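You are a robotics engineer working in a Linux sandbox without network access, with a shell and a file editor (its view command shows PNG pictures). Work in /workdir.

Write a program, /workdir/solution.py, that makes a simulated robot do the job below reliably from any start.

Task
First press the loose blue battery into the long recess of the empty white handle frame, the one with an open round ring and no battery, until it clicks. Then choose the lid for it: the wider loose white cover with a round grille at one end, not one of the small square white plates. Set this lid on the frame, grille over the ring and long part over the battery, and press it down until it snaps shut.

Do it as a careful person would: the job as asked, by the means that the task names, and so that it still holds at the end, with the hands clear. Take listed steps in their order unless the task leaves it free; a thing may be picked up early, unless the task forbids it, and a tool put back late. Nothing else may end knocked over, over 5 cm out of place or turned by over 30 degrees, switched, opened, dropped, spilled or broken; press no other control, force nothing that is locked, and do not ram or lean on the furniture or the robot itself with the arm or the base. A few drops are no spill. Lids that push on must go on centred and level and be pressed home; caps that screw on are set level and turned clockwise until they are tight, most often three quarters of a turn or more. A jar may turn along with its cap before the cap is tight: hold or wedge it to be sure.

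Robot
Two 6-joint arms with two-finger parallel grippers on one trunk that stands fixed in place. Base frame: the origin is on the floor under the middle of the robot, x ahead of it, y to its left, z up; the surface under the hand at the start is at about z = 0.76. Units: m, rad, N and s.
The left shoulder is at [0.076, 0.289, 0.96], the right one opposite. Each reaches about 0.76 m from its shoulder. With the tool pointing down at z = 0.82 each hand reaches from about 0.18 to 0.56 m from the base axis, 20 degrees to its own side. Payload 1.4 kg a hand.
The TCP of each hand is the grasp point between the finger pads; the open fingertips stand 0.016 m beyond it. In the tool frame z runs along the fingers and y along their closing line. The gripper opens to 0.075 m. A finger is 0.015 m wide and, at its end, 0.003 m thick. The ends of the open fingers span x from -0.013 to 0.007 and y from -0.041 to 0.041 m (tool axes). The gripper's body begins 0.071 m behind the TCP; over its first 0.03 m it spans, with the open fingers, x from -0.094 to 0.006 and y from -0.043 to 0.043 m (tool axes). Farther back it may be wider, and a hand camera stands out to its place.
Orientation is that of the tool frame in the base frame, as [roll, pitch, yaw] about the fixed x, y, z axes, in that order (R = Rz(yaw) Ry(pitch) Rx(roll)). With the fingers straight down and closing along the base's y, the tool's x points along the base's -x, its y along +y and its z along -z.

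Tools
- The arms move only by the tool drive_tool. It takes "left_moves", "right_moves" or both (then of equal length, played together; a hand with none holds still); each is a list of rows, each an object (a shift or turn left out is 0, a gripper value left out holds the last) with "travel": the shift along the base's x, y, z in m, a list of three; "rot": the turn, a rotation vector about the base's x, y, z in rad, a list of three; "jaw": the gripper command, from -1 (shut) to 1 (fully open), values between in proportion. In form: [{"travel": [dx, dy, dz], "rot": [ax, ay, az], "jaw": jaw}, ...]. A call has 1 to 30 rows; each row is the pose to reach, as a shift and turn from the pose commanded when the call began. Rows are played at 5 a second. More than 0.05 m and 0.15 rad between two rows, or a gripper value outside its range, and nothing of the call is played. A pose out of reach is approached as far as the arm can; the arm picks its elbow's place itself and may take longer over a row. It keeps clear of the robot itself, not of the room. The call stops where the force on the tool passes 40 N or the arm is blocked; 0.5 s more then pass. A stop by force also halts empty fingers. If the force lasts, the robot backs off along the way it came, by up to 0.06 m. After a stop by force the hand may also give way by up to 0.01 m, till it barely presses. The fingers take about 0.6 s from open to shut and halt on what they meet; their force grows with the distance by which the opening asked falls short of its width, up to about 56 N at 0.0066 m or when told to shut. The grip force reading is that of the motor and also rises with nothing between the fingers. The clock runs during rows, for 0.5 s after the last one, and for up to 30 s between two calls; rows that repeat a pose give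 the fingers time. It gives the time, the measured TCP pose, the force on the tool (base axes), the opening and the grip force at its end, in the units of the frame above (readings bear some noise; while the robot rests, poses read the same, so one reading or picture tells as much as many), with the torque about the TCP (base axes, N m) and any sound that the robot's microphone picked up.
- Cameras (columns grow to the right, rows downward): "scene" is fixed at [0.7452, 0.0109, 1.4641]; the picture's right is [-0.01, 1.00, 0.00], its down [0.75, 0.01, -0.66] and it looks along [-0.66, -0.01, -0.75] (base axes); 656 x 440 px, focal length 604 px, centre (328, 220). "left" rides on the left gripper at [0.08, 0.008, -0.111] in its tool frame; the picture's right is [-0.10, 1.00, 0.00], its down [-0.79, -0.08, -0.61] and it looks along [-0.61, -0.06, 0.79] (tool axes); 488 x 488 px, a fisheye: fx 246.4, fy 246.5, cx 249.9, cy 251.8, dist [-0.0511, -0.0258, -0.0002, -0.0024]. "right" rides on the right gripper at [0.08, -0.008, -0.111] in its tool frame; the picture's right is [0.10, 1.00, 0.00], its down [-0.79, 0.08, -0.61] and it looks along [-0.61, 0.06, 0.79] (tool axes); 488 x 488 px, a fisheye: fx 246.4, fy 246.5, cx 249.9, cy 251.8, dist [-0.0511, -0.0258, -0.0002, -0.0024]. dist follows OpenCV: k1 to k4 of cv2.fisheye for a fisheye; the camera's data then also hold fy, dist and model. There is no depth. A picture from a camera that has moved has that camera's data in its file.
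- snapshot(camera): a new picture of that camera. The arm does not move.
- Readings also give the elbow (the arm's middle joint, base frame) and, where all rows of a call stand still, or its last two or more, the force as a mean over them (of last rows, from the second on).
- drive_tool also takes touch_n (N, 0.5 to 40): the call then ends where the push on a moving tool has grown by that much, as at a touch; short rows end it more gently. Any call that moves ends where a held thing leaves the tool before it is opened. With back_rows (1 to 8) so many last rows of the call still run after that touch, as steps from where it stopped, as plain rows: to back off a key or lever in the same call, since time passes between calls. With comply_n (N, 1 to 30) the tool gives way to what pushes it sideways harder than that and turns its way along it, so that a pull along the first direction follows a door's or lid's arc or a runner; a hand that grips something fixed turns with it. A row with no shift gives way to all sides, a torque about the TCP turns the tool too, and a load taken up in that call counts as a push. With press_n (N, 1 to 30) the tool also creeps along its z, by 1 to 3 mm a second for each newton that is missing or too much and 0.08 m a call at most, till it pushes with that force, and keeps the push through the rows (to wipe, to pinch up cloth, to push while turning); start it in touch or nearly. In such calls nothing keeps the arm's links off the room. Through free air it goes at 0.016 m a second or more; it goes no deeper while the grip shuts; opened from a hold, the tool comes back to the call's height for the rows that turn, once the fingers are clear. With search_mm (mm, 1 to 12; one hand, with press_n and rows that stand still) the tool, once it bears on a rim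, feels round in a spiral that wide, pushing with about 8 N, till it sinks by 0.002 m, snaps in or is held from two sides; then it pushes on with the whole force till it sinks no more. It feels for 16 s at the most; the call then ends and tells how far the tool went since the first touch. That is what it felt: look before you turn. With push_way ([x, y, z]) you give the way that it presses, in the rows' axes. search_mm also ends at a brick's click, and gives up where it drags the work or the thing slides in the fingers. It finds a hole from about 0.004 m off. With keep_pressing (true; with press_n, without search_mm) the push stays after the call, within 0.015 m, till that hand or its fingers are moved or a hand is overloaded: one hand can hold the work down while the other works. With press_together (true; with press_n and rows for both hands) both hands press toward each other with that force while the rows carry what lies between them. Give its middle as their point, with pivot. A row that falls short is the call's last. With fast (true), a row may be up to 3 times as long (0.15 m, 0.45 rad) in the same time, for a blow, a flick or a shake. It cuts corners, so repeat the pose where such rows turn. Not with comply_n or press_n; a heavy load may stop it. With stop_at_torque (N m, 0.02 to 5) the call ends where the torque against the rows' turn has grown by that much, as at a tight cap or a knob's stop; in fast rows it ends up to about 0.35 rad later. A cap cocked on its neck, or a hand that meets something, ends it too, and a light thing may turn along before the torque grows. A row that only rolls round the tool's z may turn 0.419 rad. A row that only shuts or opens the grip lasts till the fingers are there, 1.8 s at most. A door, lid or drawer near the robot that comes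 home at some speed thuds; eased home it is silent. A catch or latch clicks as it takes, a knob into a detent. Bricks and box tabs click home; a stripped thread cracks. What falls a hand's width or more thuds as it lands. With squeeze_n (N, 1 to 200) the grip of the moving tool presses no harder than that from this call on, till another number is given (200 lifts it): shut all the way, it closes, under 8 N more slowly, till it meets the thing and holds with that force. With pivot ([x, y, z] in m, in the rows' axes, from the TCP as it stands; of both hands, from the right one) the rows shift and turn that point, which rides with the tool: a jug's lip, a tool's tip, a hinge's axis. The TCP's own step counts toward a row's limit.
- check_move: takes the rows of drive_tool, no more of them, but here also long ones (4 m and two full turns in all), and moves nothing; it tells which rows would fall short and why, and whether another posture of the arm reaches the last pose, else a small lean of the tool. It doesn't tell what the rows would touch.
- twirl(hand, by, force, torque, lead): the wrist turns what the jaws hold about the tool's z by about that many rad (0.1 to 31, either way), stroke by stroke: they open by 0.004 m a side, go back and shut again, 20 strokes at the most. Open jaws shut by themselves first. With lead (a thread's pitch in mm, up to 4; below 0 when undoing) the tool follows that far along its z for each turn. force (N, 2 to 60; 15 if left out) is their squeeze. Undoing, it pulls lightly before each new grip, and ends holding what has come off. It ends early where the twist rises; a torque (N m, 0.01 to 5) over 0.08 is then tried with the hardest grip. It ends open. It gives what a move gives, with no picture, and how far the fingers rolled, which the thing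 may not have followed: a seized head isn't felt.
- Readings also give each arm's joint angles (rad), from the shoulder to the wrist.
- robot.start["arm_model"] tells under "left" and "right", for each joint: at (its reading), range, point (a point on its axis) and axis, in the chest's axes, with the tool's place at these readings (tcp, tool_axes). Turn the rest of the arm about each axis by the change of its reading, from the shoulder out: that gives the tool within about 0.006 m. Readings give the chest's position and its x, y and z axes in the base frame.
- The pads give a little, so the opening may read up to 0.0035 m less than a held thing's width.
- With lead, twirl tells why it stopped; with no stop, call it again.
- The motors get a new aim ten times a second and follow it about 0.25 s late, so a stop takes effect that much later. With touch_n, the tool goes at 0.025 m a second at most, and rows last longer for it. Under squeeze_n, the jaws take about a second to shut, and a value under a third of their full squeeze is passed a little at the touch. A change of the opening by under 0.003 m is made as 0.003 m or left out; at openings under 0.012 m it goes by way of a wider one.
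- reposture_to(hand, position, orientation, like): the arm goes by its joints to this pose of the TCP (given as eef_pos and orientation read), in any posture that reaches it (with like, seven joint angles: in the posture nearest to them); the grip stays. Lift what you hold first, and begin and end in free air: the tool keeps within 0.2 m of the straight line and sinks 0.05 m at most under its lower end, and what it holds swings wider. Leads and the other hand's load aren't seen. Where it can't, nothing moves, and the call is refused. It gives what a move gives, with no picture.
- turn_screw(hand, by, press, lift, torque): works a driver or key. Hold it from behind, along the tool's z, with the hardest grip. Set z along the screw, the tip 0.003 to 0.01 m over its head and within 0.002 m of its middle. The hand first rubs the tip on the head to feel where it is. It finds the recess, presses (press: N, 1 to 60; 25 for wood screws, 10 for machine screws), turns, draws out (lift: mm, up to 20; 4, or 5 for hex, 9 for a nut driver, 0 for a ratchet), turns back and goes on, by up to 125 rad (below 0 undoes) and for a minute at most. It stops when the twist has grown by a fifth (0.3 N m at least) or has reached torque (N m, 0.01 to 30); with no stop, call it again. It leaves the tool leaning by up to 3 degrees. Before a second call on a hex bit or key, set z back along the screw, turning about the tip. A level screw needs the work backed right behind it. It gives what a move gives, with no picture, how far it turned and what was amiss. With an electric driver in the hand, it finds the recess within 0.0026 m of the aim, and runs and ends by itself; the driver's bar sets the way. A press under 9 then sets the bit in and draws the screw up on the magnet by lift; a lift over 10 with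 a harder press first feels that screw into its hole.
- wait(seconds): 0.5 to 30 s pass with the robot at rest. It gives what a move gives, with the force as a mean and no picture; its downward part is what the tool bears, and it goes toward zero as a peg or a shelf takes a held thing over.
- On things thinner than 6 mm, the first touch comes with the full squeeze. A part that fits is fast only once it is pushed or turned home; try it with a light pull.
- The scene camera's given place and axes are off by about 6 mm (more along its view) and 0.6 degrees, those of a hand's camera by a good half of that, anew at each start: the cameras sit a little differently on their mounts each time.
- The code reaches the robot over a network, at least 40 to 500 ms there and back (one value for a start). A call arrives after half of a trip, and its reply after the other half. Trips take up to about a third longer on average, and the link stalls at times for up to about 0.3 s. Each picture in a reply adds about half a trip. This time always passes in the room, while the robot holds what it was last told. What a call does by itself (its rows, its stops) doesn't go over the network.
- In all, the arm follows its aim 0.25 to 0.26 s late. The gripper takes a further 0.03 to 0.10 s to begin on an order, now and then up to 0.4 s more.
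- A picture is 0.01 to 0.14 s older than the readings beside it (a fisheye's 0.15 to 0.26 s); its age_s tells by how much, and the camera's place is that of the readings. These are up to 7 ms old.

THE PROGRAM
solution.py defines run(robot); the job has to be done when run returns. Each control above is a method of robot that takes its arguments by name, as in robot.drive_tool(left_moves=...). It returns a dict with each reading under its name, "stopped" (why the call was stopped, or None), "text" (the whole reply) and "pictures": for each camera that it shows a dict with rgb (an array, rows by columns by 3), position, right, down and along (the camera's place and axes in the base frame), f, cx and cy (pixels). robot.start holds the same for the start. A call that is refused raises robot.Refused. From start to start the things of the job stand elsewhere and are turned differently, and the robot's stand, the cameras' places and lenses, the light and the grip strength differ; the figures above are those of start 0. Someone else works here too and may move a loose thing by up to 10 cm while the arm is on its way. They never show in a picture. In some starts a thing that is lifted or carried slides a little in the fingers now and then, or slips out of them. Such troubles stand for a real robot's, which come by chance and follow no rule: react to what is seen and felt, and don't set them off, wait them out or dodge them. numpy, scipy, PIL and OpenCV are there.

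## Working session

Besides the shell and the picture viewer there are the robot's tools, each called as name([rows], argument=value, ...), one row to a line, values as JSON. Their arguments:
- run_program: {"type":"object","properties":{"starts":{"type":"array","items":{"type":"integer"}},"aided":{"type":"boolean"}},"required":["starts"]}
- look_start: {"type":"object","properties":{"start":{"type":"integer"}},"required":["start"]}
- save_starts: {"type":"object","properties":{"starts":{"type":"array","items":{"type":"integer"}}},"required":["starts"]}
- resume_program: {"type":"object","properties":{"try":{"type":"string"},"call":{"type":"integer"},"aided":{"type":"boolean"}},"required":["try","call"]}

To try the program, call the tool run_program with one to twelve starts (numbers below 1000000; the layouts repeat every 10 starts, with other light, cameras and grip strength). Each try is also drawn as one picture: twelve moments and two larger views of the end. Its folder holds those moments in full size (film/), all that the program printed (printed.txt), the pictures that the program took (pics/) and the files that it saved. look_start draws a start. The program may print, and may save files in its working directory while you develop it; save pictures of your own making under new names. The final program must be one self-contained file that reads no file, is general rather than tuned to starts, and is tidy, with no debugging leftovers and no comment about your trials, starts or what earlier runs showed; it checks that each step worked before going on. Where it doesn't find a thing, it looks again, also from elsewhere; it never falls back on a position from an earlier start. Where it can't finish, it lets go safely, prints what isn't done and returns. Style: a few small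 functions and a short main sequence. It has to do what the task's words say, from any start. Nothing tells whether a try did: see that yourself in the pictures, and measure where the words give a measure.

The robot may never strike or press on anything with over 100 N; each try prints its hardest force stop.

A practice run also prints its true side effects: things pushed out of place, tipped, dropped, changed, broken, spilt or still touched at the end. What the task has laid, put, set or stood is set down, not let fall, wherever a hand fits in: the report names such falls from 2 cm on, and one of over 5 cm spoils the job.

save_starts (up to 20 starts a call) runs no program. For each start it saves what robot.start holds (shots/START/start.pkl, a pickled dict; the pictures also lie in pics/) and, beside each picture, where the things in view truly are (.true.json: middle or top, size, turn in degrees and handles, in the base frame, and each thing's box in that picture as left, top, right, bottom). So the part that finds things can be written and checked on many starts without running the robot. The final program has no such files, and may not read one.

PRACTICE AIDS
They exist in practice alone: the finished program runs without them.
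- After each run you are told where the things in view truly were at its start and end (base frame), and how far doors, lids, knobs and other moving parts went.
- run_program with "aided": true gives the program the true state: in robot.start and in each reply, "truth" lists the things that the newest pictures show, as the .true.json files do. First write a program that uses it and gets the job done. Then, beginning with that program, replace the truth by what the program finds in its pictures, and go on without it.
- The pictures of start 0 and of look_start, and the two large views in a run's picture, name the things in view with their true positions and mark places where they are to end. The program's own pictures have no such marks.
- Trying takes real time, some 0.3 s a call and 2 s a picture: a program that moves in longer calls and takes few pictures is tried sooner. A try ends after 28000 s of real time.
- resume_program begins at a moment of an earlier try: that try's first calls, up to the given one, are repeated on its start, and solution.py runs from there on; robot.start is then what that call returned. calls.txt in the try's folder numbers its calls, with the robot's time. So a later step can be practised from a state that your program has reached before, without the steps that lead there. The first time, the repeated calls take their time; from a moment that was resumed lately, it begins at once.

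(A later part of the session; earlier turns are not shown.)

run_program(starts=[8], aided=true)

```text
start 8: the program ran to its end; ended at 77 s after 85 calls; force stops 0; side effects: none; picture: runs/004_start8/film.png
truly, at the start (base frame, m): handle frame middle [0.363, 0.073, 0.771], turned 64.0 degrees; battery cell middle [0.385, 0.22, 0.769], turned 90.0 degrees; rear shell middle [0.437, -0.15, 0.779], turned 90.0 degrees; vane wheel middle [0.488, 0.52, 0.783], turned to 0.0 degrees (shut 0.0, open 360.0); screw tray middle [0.688, 0.165, 0.773], turned 96.0 degrees; screw tray middle [0.669, 0.078, 0.773], turned 94.0 degrees
truly, at the end (base frame, m): handle frame middle [0.363, 0.073, 0.771], turned 64.0 degrees; fan button middle [0.358, 0.095, 0.768], slid to -0.0 (shut 0.0, open 0.001); battery cell middle [0.385, 0.22, 0.769], turned 90.0 degrees; vane wheel middle [0.488, 0.52, 0.783], turned to 0.0 degrees (shut 0.0, open 360.0); rear shell middle [0.437, -0.15, 0.779], turned 90.0 degrees; screw tray middle [0.669, 0.078, 0.773], turned 94.0 degrees; screw tray middle [0.688, 0.165, 0.773], turned 96.0 degrees; air speed tester middle [0.547, 0.558, 0.778], turned 90.0 degrees; cell charger plug middle [0.488, 0.71, 0.83], turned 90.0 degrees
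truly, parts that move: vane wheel turns from 0 (shut) to 360 (open) degrees: 0 at the start, 0 to 0 on the way, 0 at the end; fan rotor turns from 0 (shut) to 360 (open) degrees: 0 at the start, 0 to 0 on the way, 0 at the end; fan rotor turns from 0 (shut) to 360 (open) degrees: 0 at the start, 0 to 0 on the way, 0 at the end; fan rotor turns from 0 (shut) to 360 (open) degrees: 0 at the start, 0 to 0 on the way, 0 at the end; driver bit turns from 0 (shut) to 360 (open) degrees: 0 at the start, 0 to 0 on the way, 0 at the end; fan button slides from 0 (shut) to 1 (open) mm: -0 at the start, -0 to -0 on the way, -0 at the end
z0 p45 right t 46.6 cmd [0.4681 0.081  0.8231] err mm [2.8 2.7 4.2] rot deg [ 0.3 -0.2 -0.2] F [0.0, 1.0, 2.1] w 0.075 stop None []
up right t 47.8 cmd [0.4681 0.081  0.8731] err mm [ -2.9  -3.8 -19.5] rot deg [-1.3  1.2 -0.1] F [5.1, 6.4, -2.7] w 0.075 stop None []
frame az30 p72 right t 50.5 cmd [0.3852 0.0951 0.8418] err mm [0.3 0.9 8.9] rot deg [ 0.5 -0.4  0.1] F [-0.9, -0.1, 2.5] w 0.075 stop None []
up right t 51.5 cmd [0.3852 0.0951 0.8918] err mm [ -2.   -3.8 -11. ] rot deg [-0.6  0.2  0.2] F [-0.3, -1.1, -3.3] w 0.075 stop None []
frame az30 p45 right t 54.3 cmd [0.45   0.1325 0.8231] err mm [1.9 3.  4.7] rot deg [ 0.1 -0.4 -0.1] F [1.0, 1.6, 1.4] w 0.075 stop None []
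up right t 55.3 cmd [0.45   0.1325 0.8731] err mm [ -3.6  -4.7 -20.9] rot deg [-1.3  1.2  0.1] F [1.9, 3.7, -2.7] w 0.075 stop None []
frame az60 p72 right t 58.0 cmd [0.3712 0.1032 0.8418] err mm [-0.7  0.4  7.5] rot deg [ 0.4 -0.2 -0.1] F [-0.5, 0.8, 3.1] w 0.075 stop None []
up right t 59.1 cmd [0.3712 0.1032 0.8918] err mm [ -2.5  -2.8 -10.4] rot deg [-0.5  0.4  0.2] F [-1.6, 1.0, -3.1] w 0.075 stop None []
frame az60 p45 right t 61.8 cmd [0.4086 0.168  0.8231] err mm [1.8 2.1 5. ] rot deg [ 0.1 -0.2 -0.2] F [0.7, 1.1, 1.4] w 0.075 stop None []
up right t 62.8 cmd [0.4086 0.168  0.8731] err mm [ -2.8  -3.8 -21.8] rot deg [-1.5  0.9  0.1] F [-0.5, -1.7, -2.6] w 0.075 stop None []
frame az90 p72 right t 65.6 cmd [0.355  0.1033 0.8418] err mm [-0.3  0.7  9. ] rot deg [ 0.3 -0.6  0.1] F [-0.7, -1.1, 2.1] w 0.075 stop None []
up right t 66.6 cmd [0.355  0.1033 0.8918] err mm [ -3.3  -2.6 -11.2] rot deg [-0.4  0.3  0.4] F [-2.4, -2.5, -1.1] w 0.075 stop None []
frame az90 p45 right t 69.2 cmd [0.355  0.1781 0.8231] err mm [1.2 3.  4.3] rot deg [ 0.1  0.1 -0. ] F [1.5, -0.5, 1.2] w 0.075 stop None []
up right t 70.3 cmd [0.355  0.1781 0.8731] err mm [ -3.4  -4.8 -18.5] rot deg [-1.3  1.1 -0.1] F [-0.3, -0.8, -2.4] w 0.075 stop None []
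frame az120 p72 right t 72.7 cmd [0.3409 0.0952 0.8418] err mm [ 2.9  1.7 10.7] rot deg [ 0.6 -1.2 -0.2] F [0.7, 0.4, 2.4] w 0.075 stop None []
up right t 73.8 cmd [0.3409 0.0952 0.8918] err mm [ -2.5  -3.6 -14.2] rot deg [-0.9  1.3 -0.3] F [-2.8, 0.3, -1.0] w 0.075 stop None []
frame az120 p45 right t 76.2 cmd [0.3035 0.16   0.8231] err mm [-0.5  0.3  1.9] rot deg [-0.3  0.2 -0.1] F [-0.1, 0.6, 1.3] w 0.075 stop None []
up right t 77.2 cmd [0.3035 0.16   0.8731] err mm [ -2.   -4.  -16.5] rot deg [-1.6  1.2 -0.1] F [-2.1, -0.4, -1.8] w 0.075 stop None []
```

```bash
cd /workdir; grep -E "skip|refused" runs/004_start8/printed.txt; python3 -c "
import pickle,cv2,numpy as np
L=pickle.load(open('runs/004_start8/log.pkl','rb'))
for nm in ('lid','frame'):
  ims=[o['pictures']['right']['rgb'][:,:,::-1] for t,o,c in L if t==nm and o['pictures']]
  print(len(ims))
  ims=[cv2.resize(i[0:300,24:464],(660,450),interpolation=cv2.INTER_CUBIC) for i in ims]
  while len(ims)%3: ims.append(ims[0]*0)
  cv2.imwrite(f'pics/m_{nm}.png',np.vstack([np.hstack(ims[r*3:r*3+3]) for r in range(len(ims)//3)]))
"
```

```text
skip lid -90 78
skip lid -60 78
11
10
```

View /workdir/pics/m_lid.png

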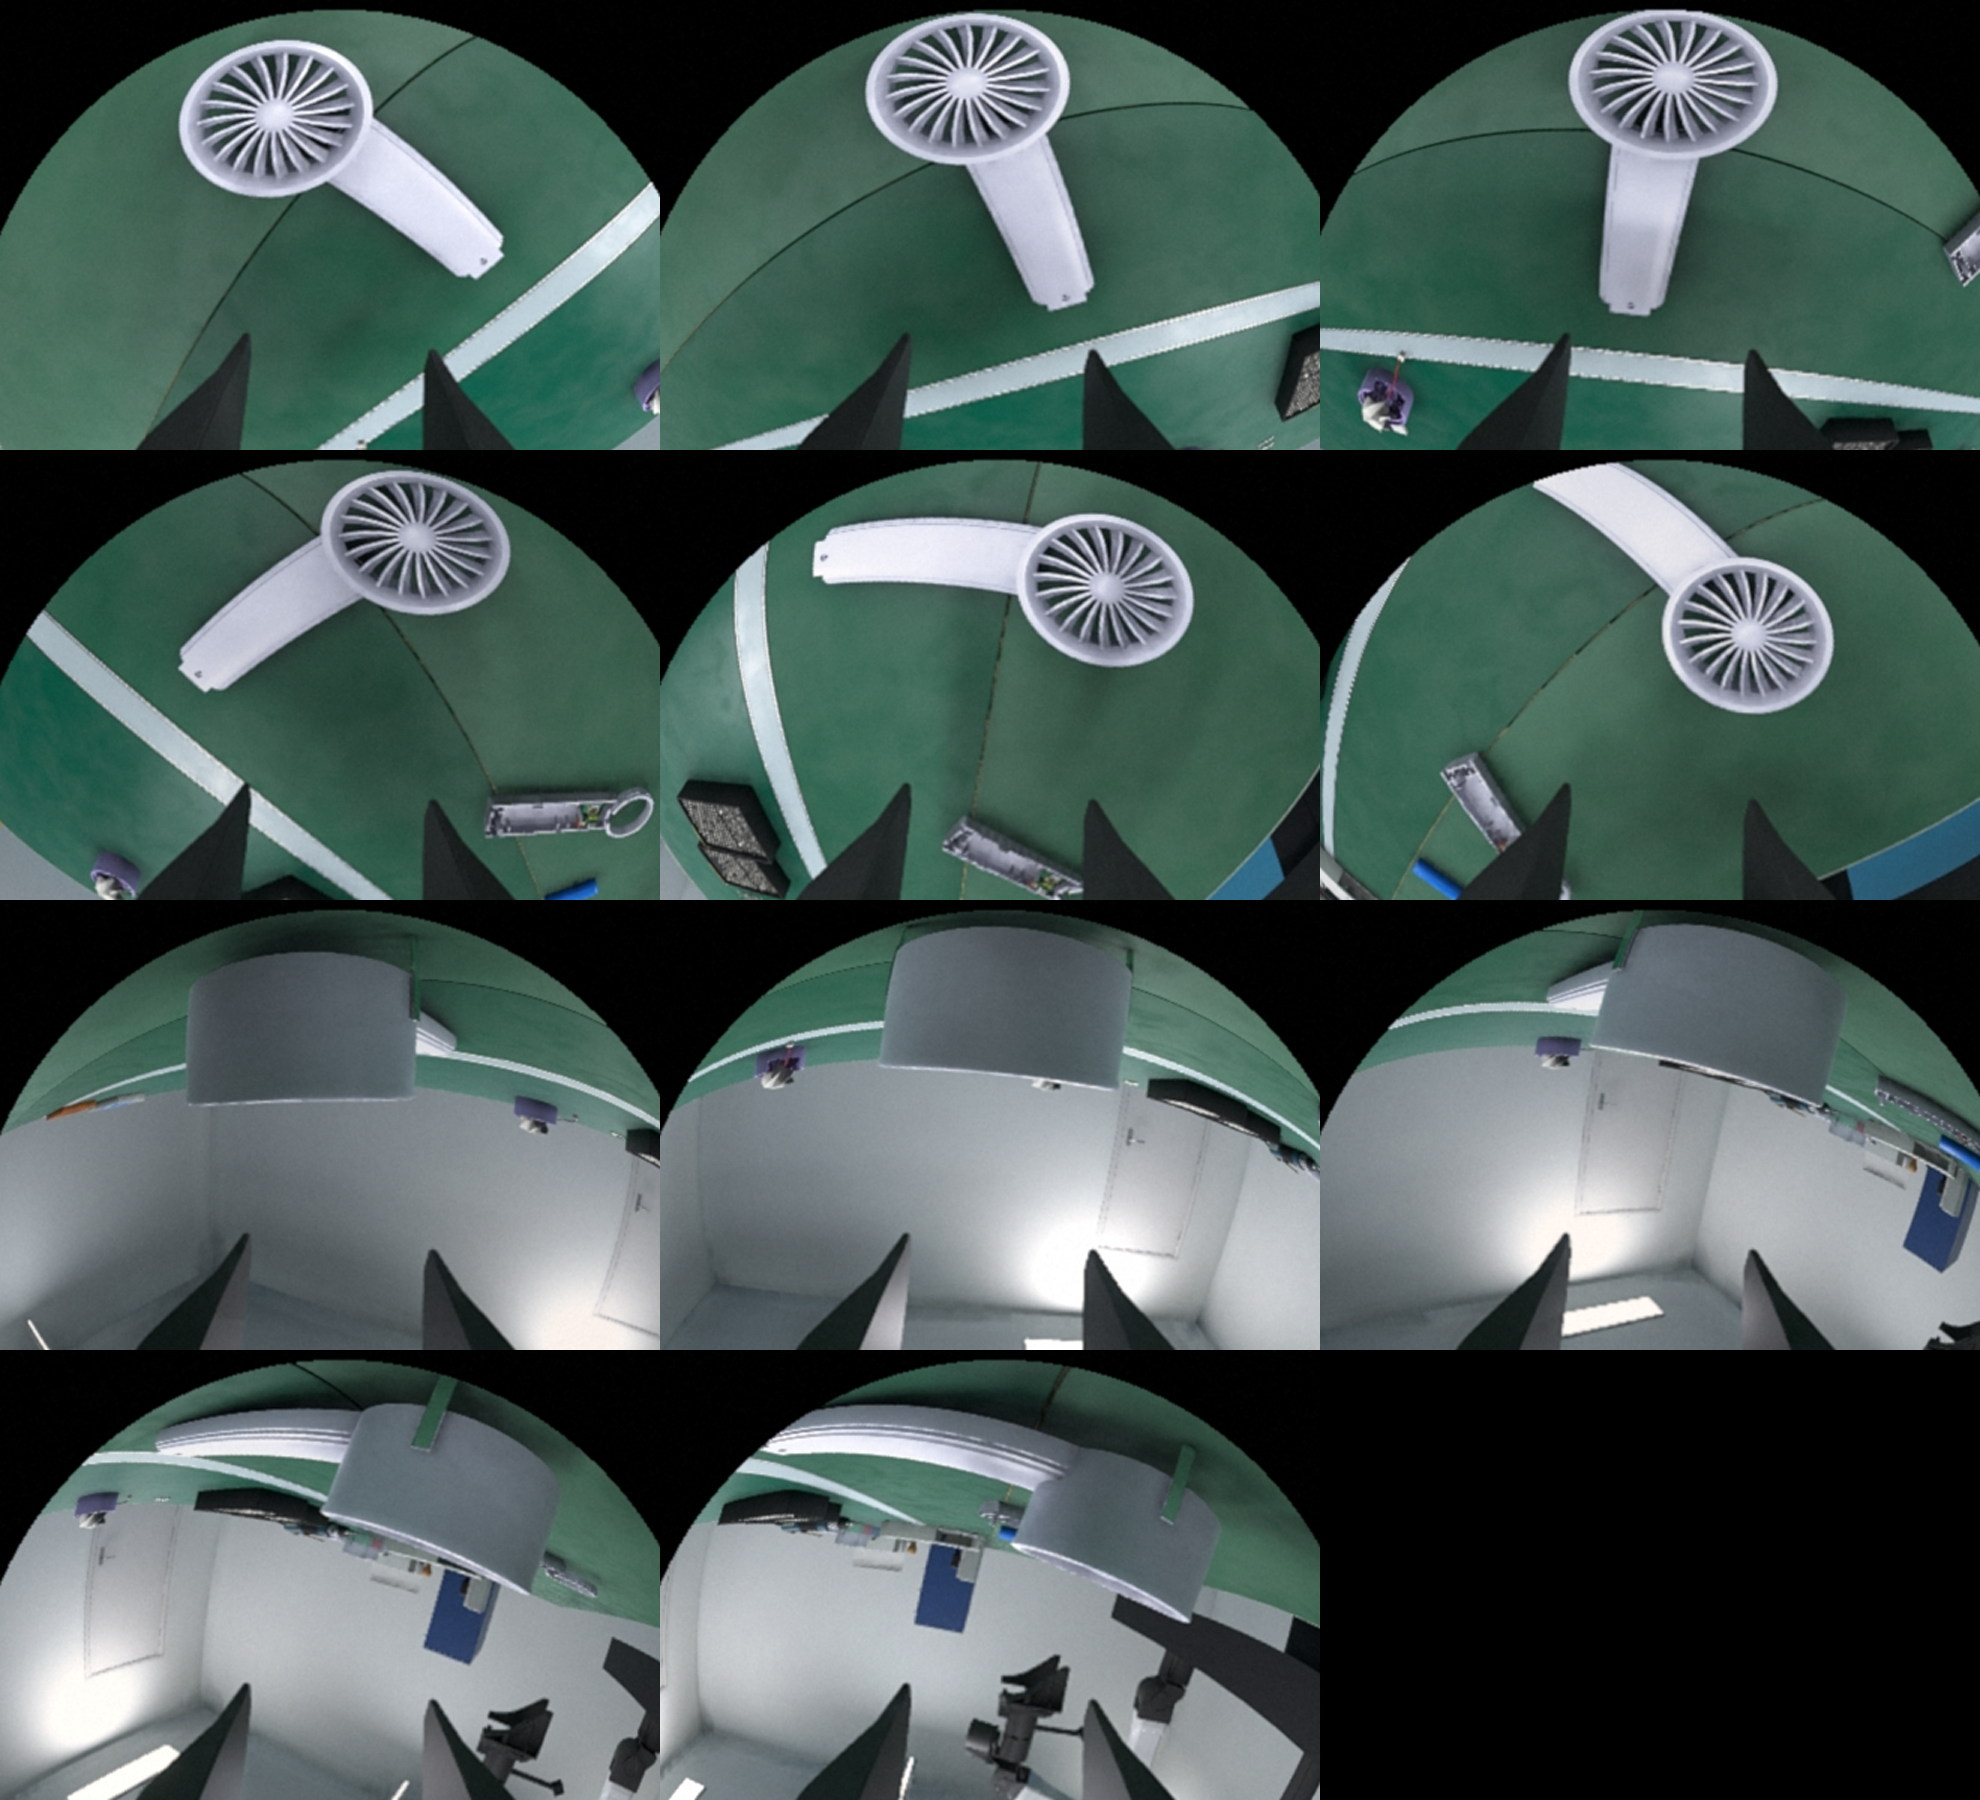

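View /workdir/pics/m_frame.png

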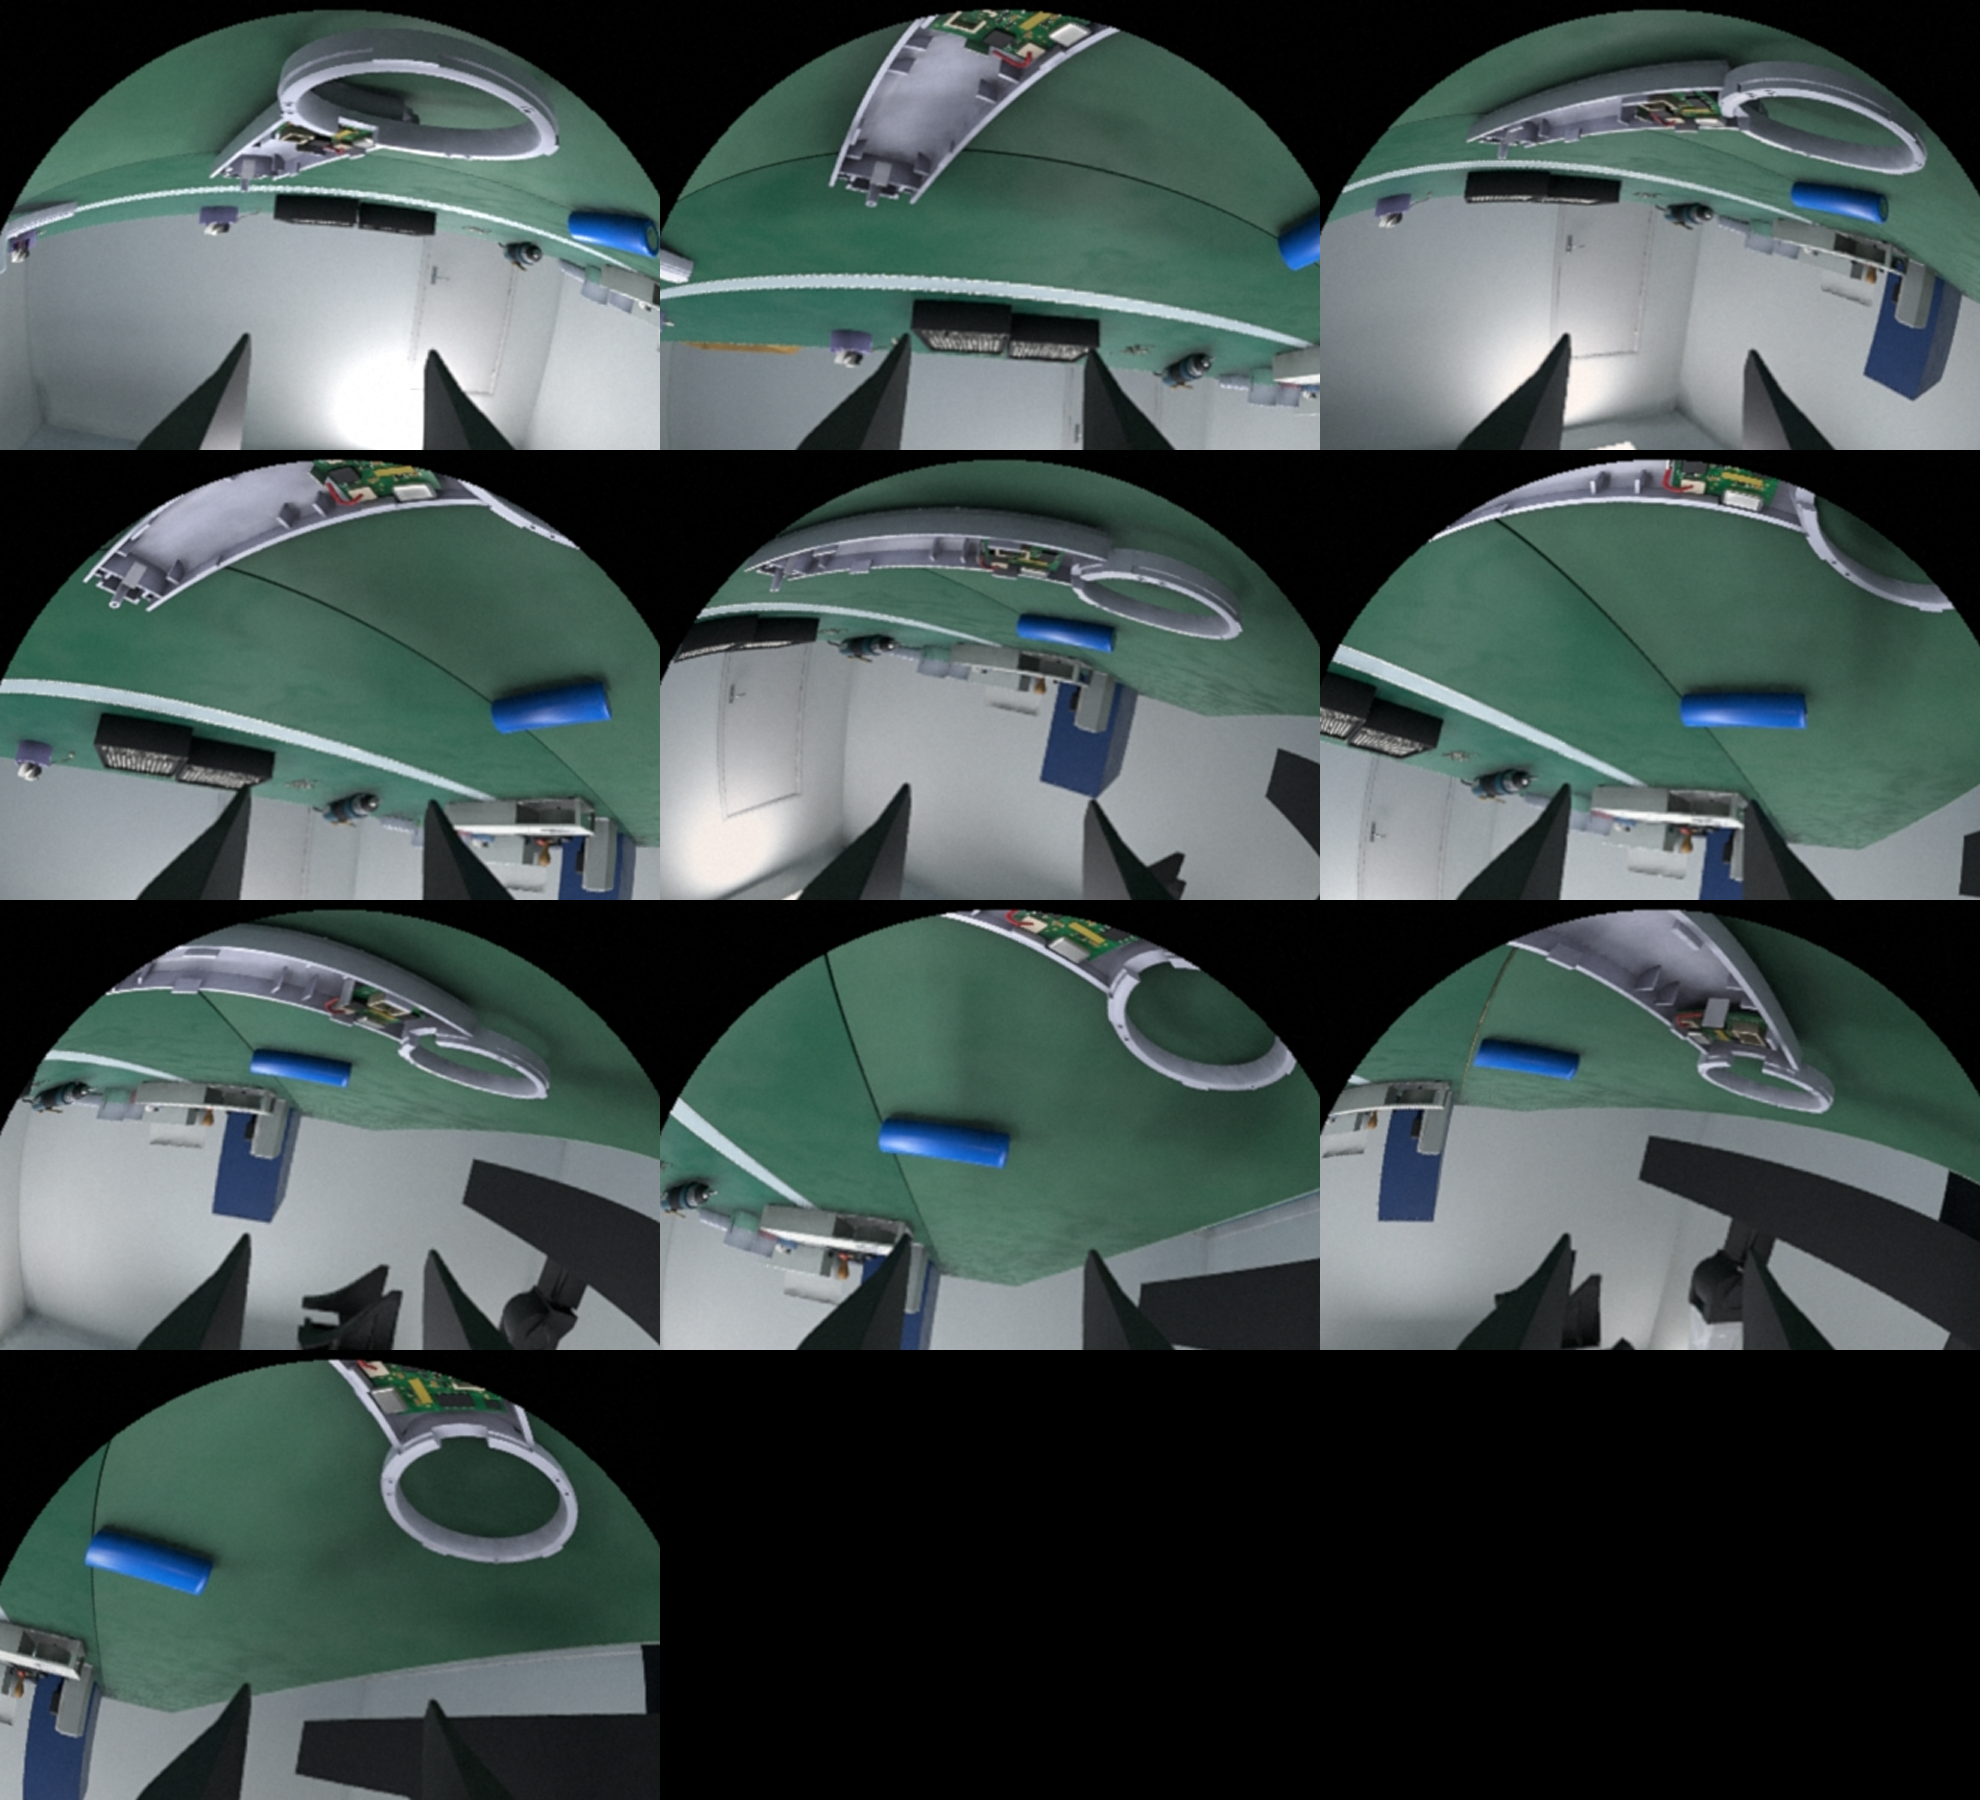

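```bash
cd /workdir; cat > dev/t2.py <<'EOF'
import pickle,cv2,numpy as np
L=pickle.load(open('runs/003_start3/log.pkl','rb'))
ims=[o['pictures']['right']['rgb'] for t,o,c in L if t=='frame' and o['pictures']]
im=ims[6].astype(np.float32)
crop=im[130:250,120:370]
s=crop[...,1]-(crop[...,0]+crop[...,2])/2
a=cv2.resize(crop[...,::-1].astype(np.uint8),None,fx=6,fy=6,interpolation=cv2.INTER_NEAREST)
b=cv2.resize(np.clip(128-s*3,0,255).astype(np.uint8),None,fx=6,fy=6,interpolation=cv2.INTER_NEAREST)
cv2.imwrite('pics/m0.png',np.vstack([a,cv2.cvtColor(b,cv2.COLOR_GRAY2BGR)]))
print(im[148:166,190].astype(int).tolist())
for i in range(0,20,2):
    S=pickle.load(open(f'shots/{i}/start.pkl','rb'))
    out=[]
    for c in ('left','right','scene'):
        im=S['pictures'][c]['rgb'].astype(float); 
        if c!='scene': im=im[60:240,40:440]
        else: im=im[300:]
        px=im.reshape(-1,3); g=np.median(px,0); w=px[np.argsort(px[:,0])[-400:-200]].mean(0)
        out.append((g.astype(int).tolist(),w.astype(int).tolist()))
    print(i,out)
EOF
python3 dev/t2.py
```

```text
[[51, 72, 63], [47, 69, 59], [48, 68, 59], [45, 65, 57], [45, 62, 55], [54, 69, 65], [74, 85, 85], [122, 128, 131], [202, 203, 205], [214, 211, 217], [169, 167, 175], [129, 129, 137], [123, 124, 132], [132, 133, 141], [135, 134, 145], [138, 137, 149], [138, 140, 150], [140, 141, 152]]
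0 [([66, 101, 81], [185, 192, 199]), ([65, 103, 83], [233, 237, 248]), ([64, 119, 95], [255, 254, 254])]
2 [([62, 104, 86], [203, 216, 230]), ([77, 118, 98], [254, 254, 254]), ([49, 99, 79], [236, 247, 249])]
4 [([88, 129, 98], [252, 252, 251]), ([82, 126, 98], [250, 254, 254]), ([79, 140, 102], [255, 254, 254])]
6 [([72, 108, 92], [193, 206, 218]), ([68, 102, 86], [218, 223, 240]), ([80, 128, 100], [255, 254, 254])]
8 [([65, 98, 84], [209, 212, 213]), ([65, 94, 81], [174, 179, 191]), ([54, 101, 84], [249, 254, 255])]
10 [([75, 117, 93], [215, 223, 227]), ([88, 121, 94], [255, 254, 254]), ([76, 140, 110], [247, 254, 254])]
12 [([75, 121, 98], [233, 246, 250]), ([72, 116, 91], [236, 235, 233]), ([80, 129, 98], [255, 254, 254])]
14 [([60, 94, 79], [192, 199, 211]), ([64, 101, 84], [235, 240, 253]), ([47, 87, 68], [214, 216, 223])]
16 [([73, 103, 82], [199, 200, 199]), ([67, 105, 84], [209, 216, 221]), ([62, 112, 85], [243, 247, 245])]
18 [([90, 132, 115], [253, 254, 254]), ([74, 110, 97], [205, 214, 233]), ([73, 126, 104], [255, 254, 254])]
```

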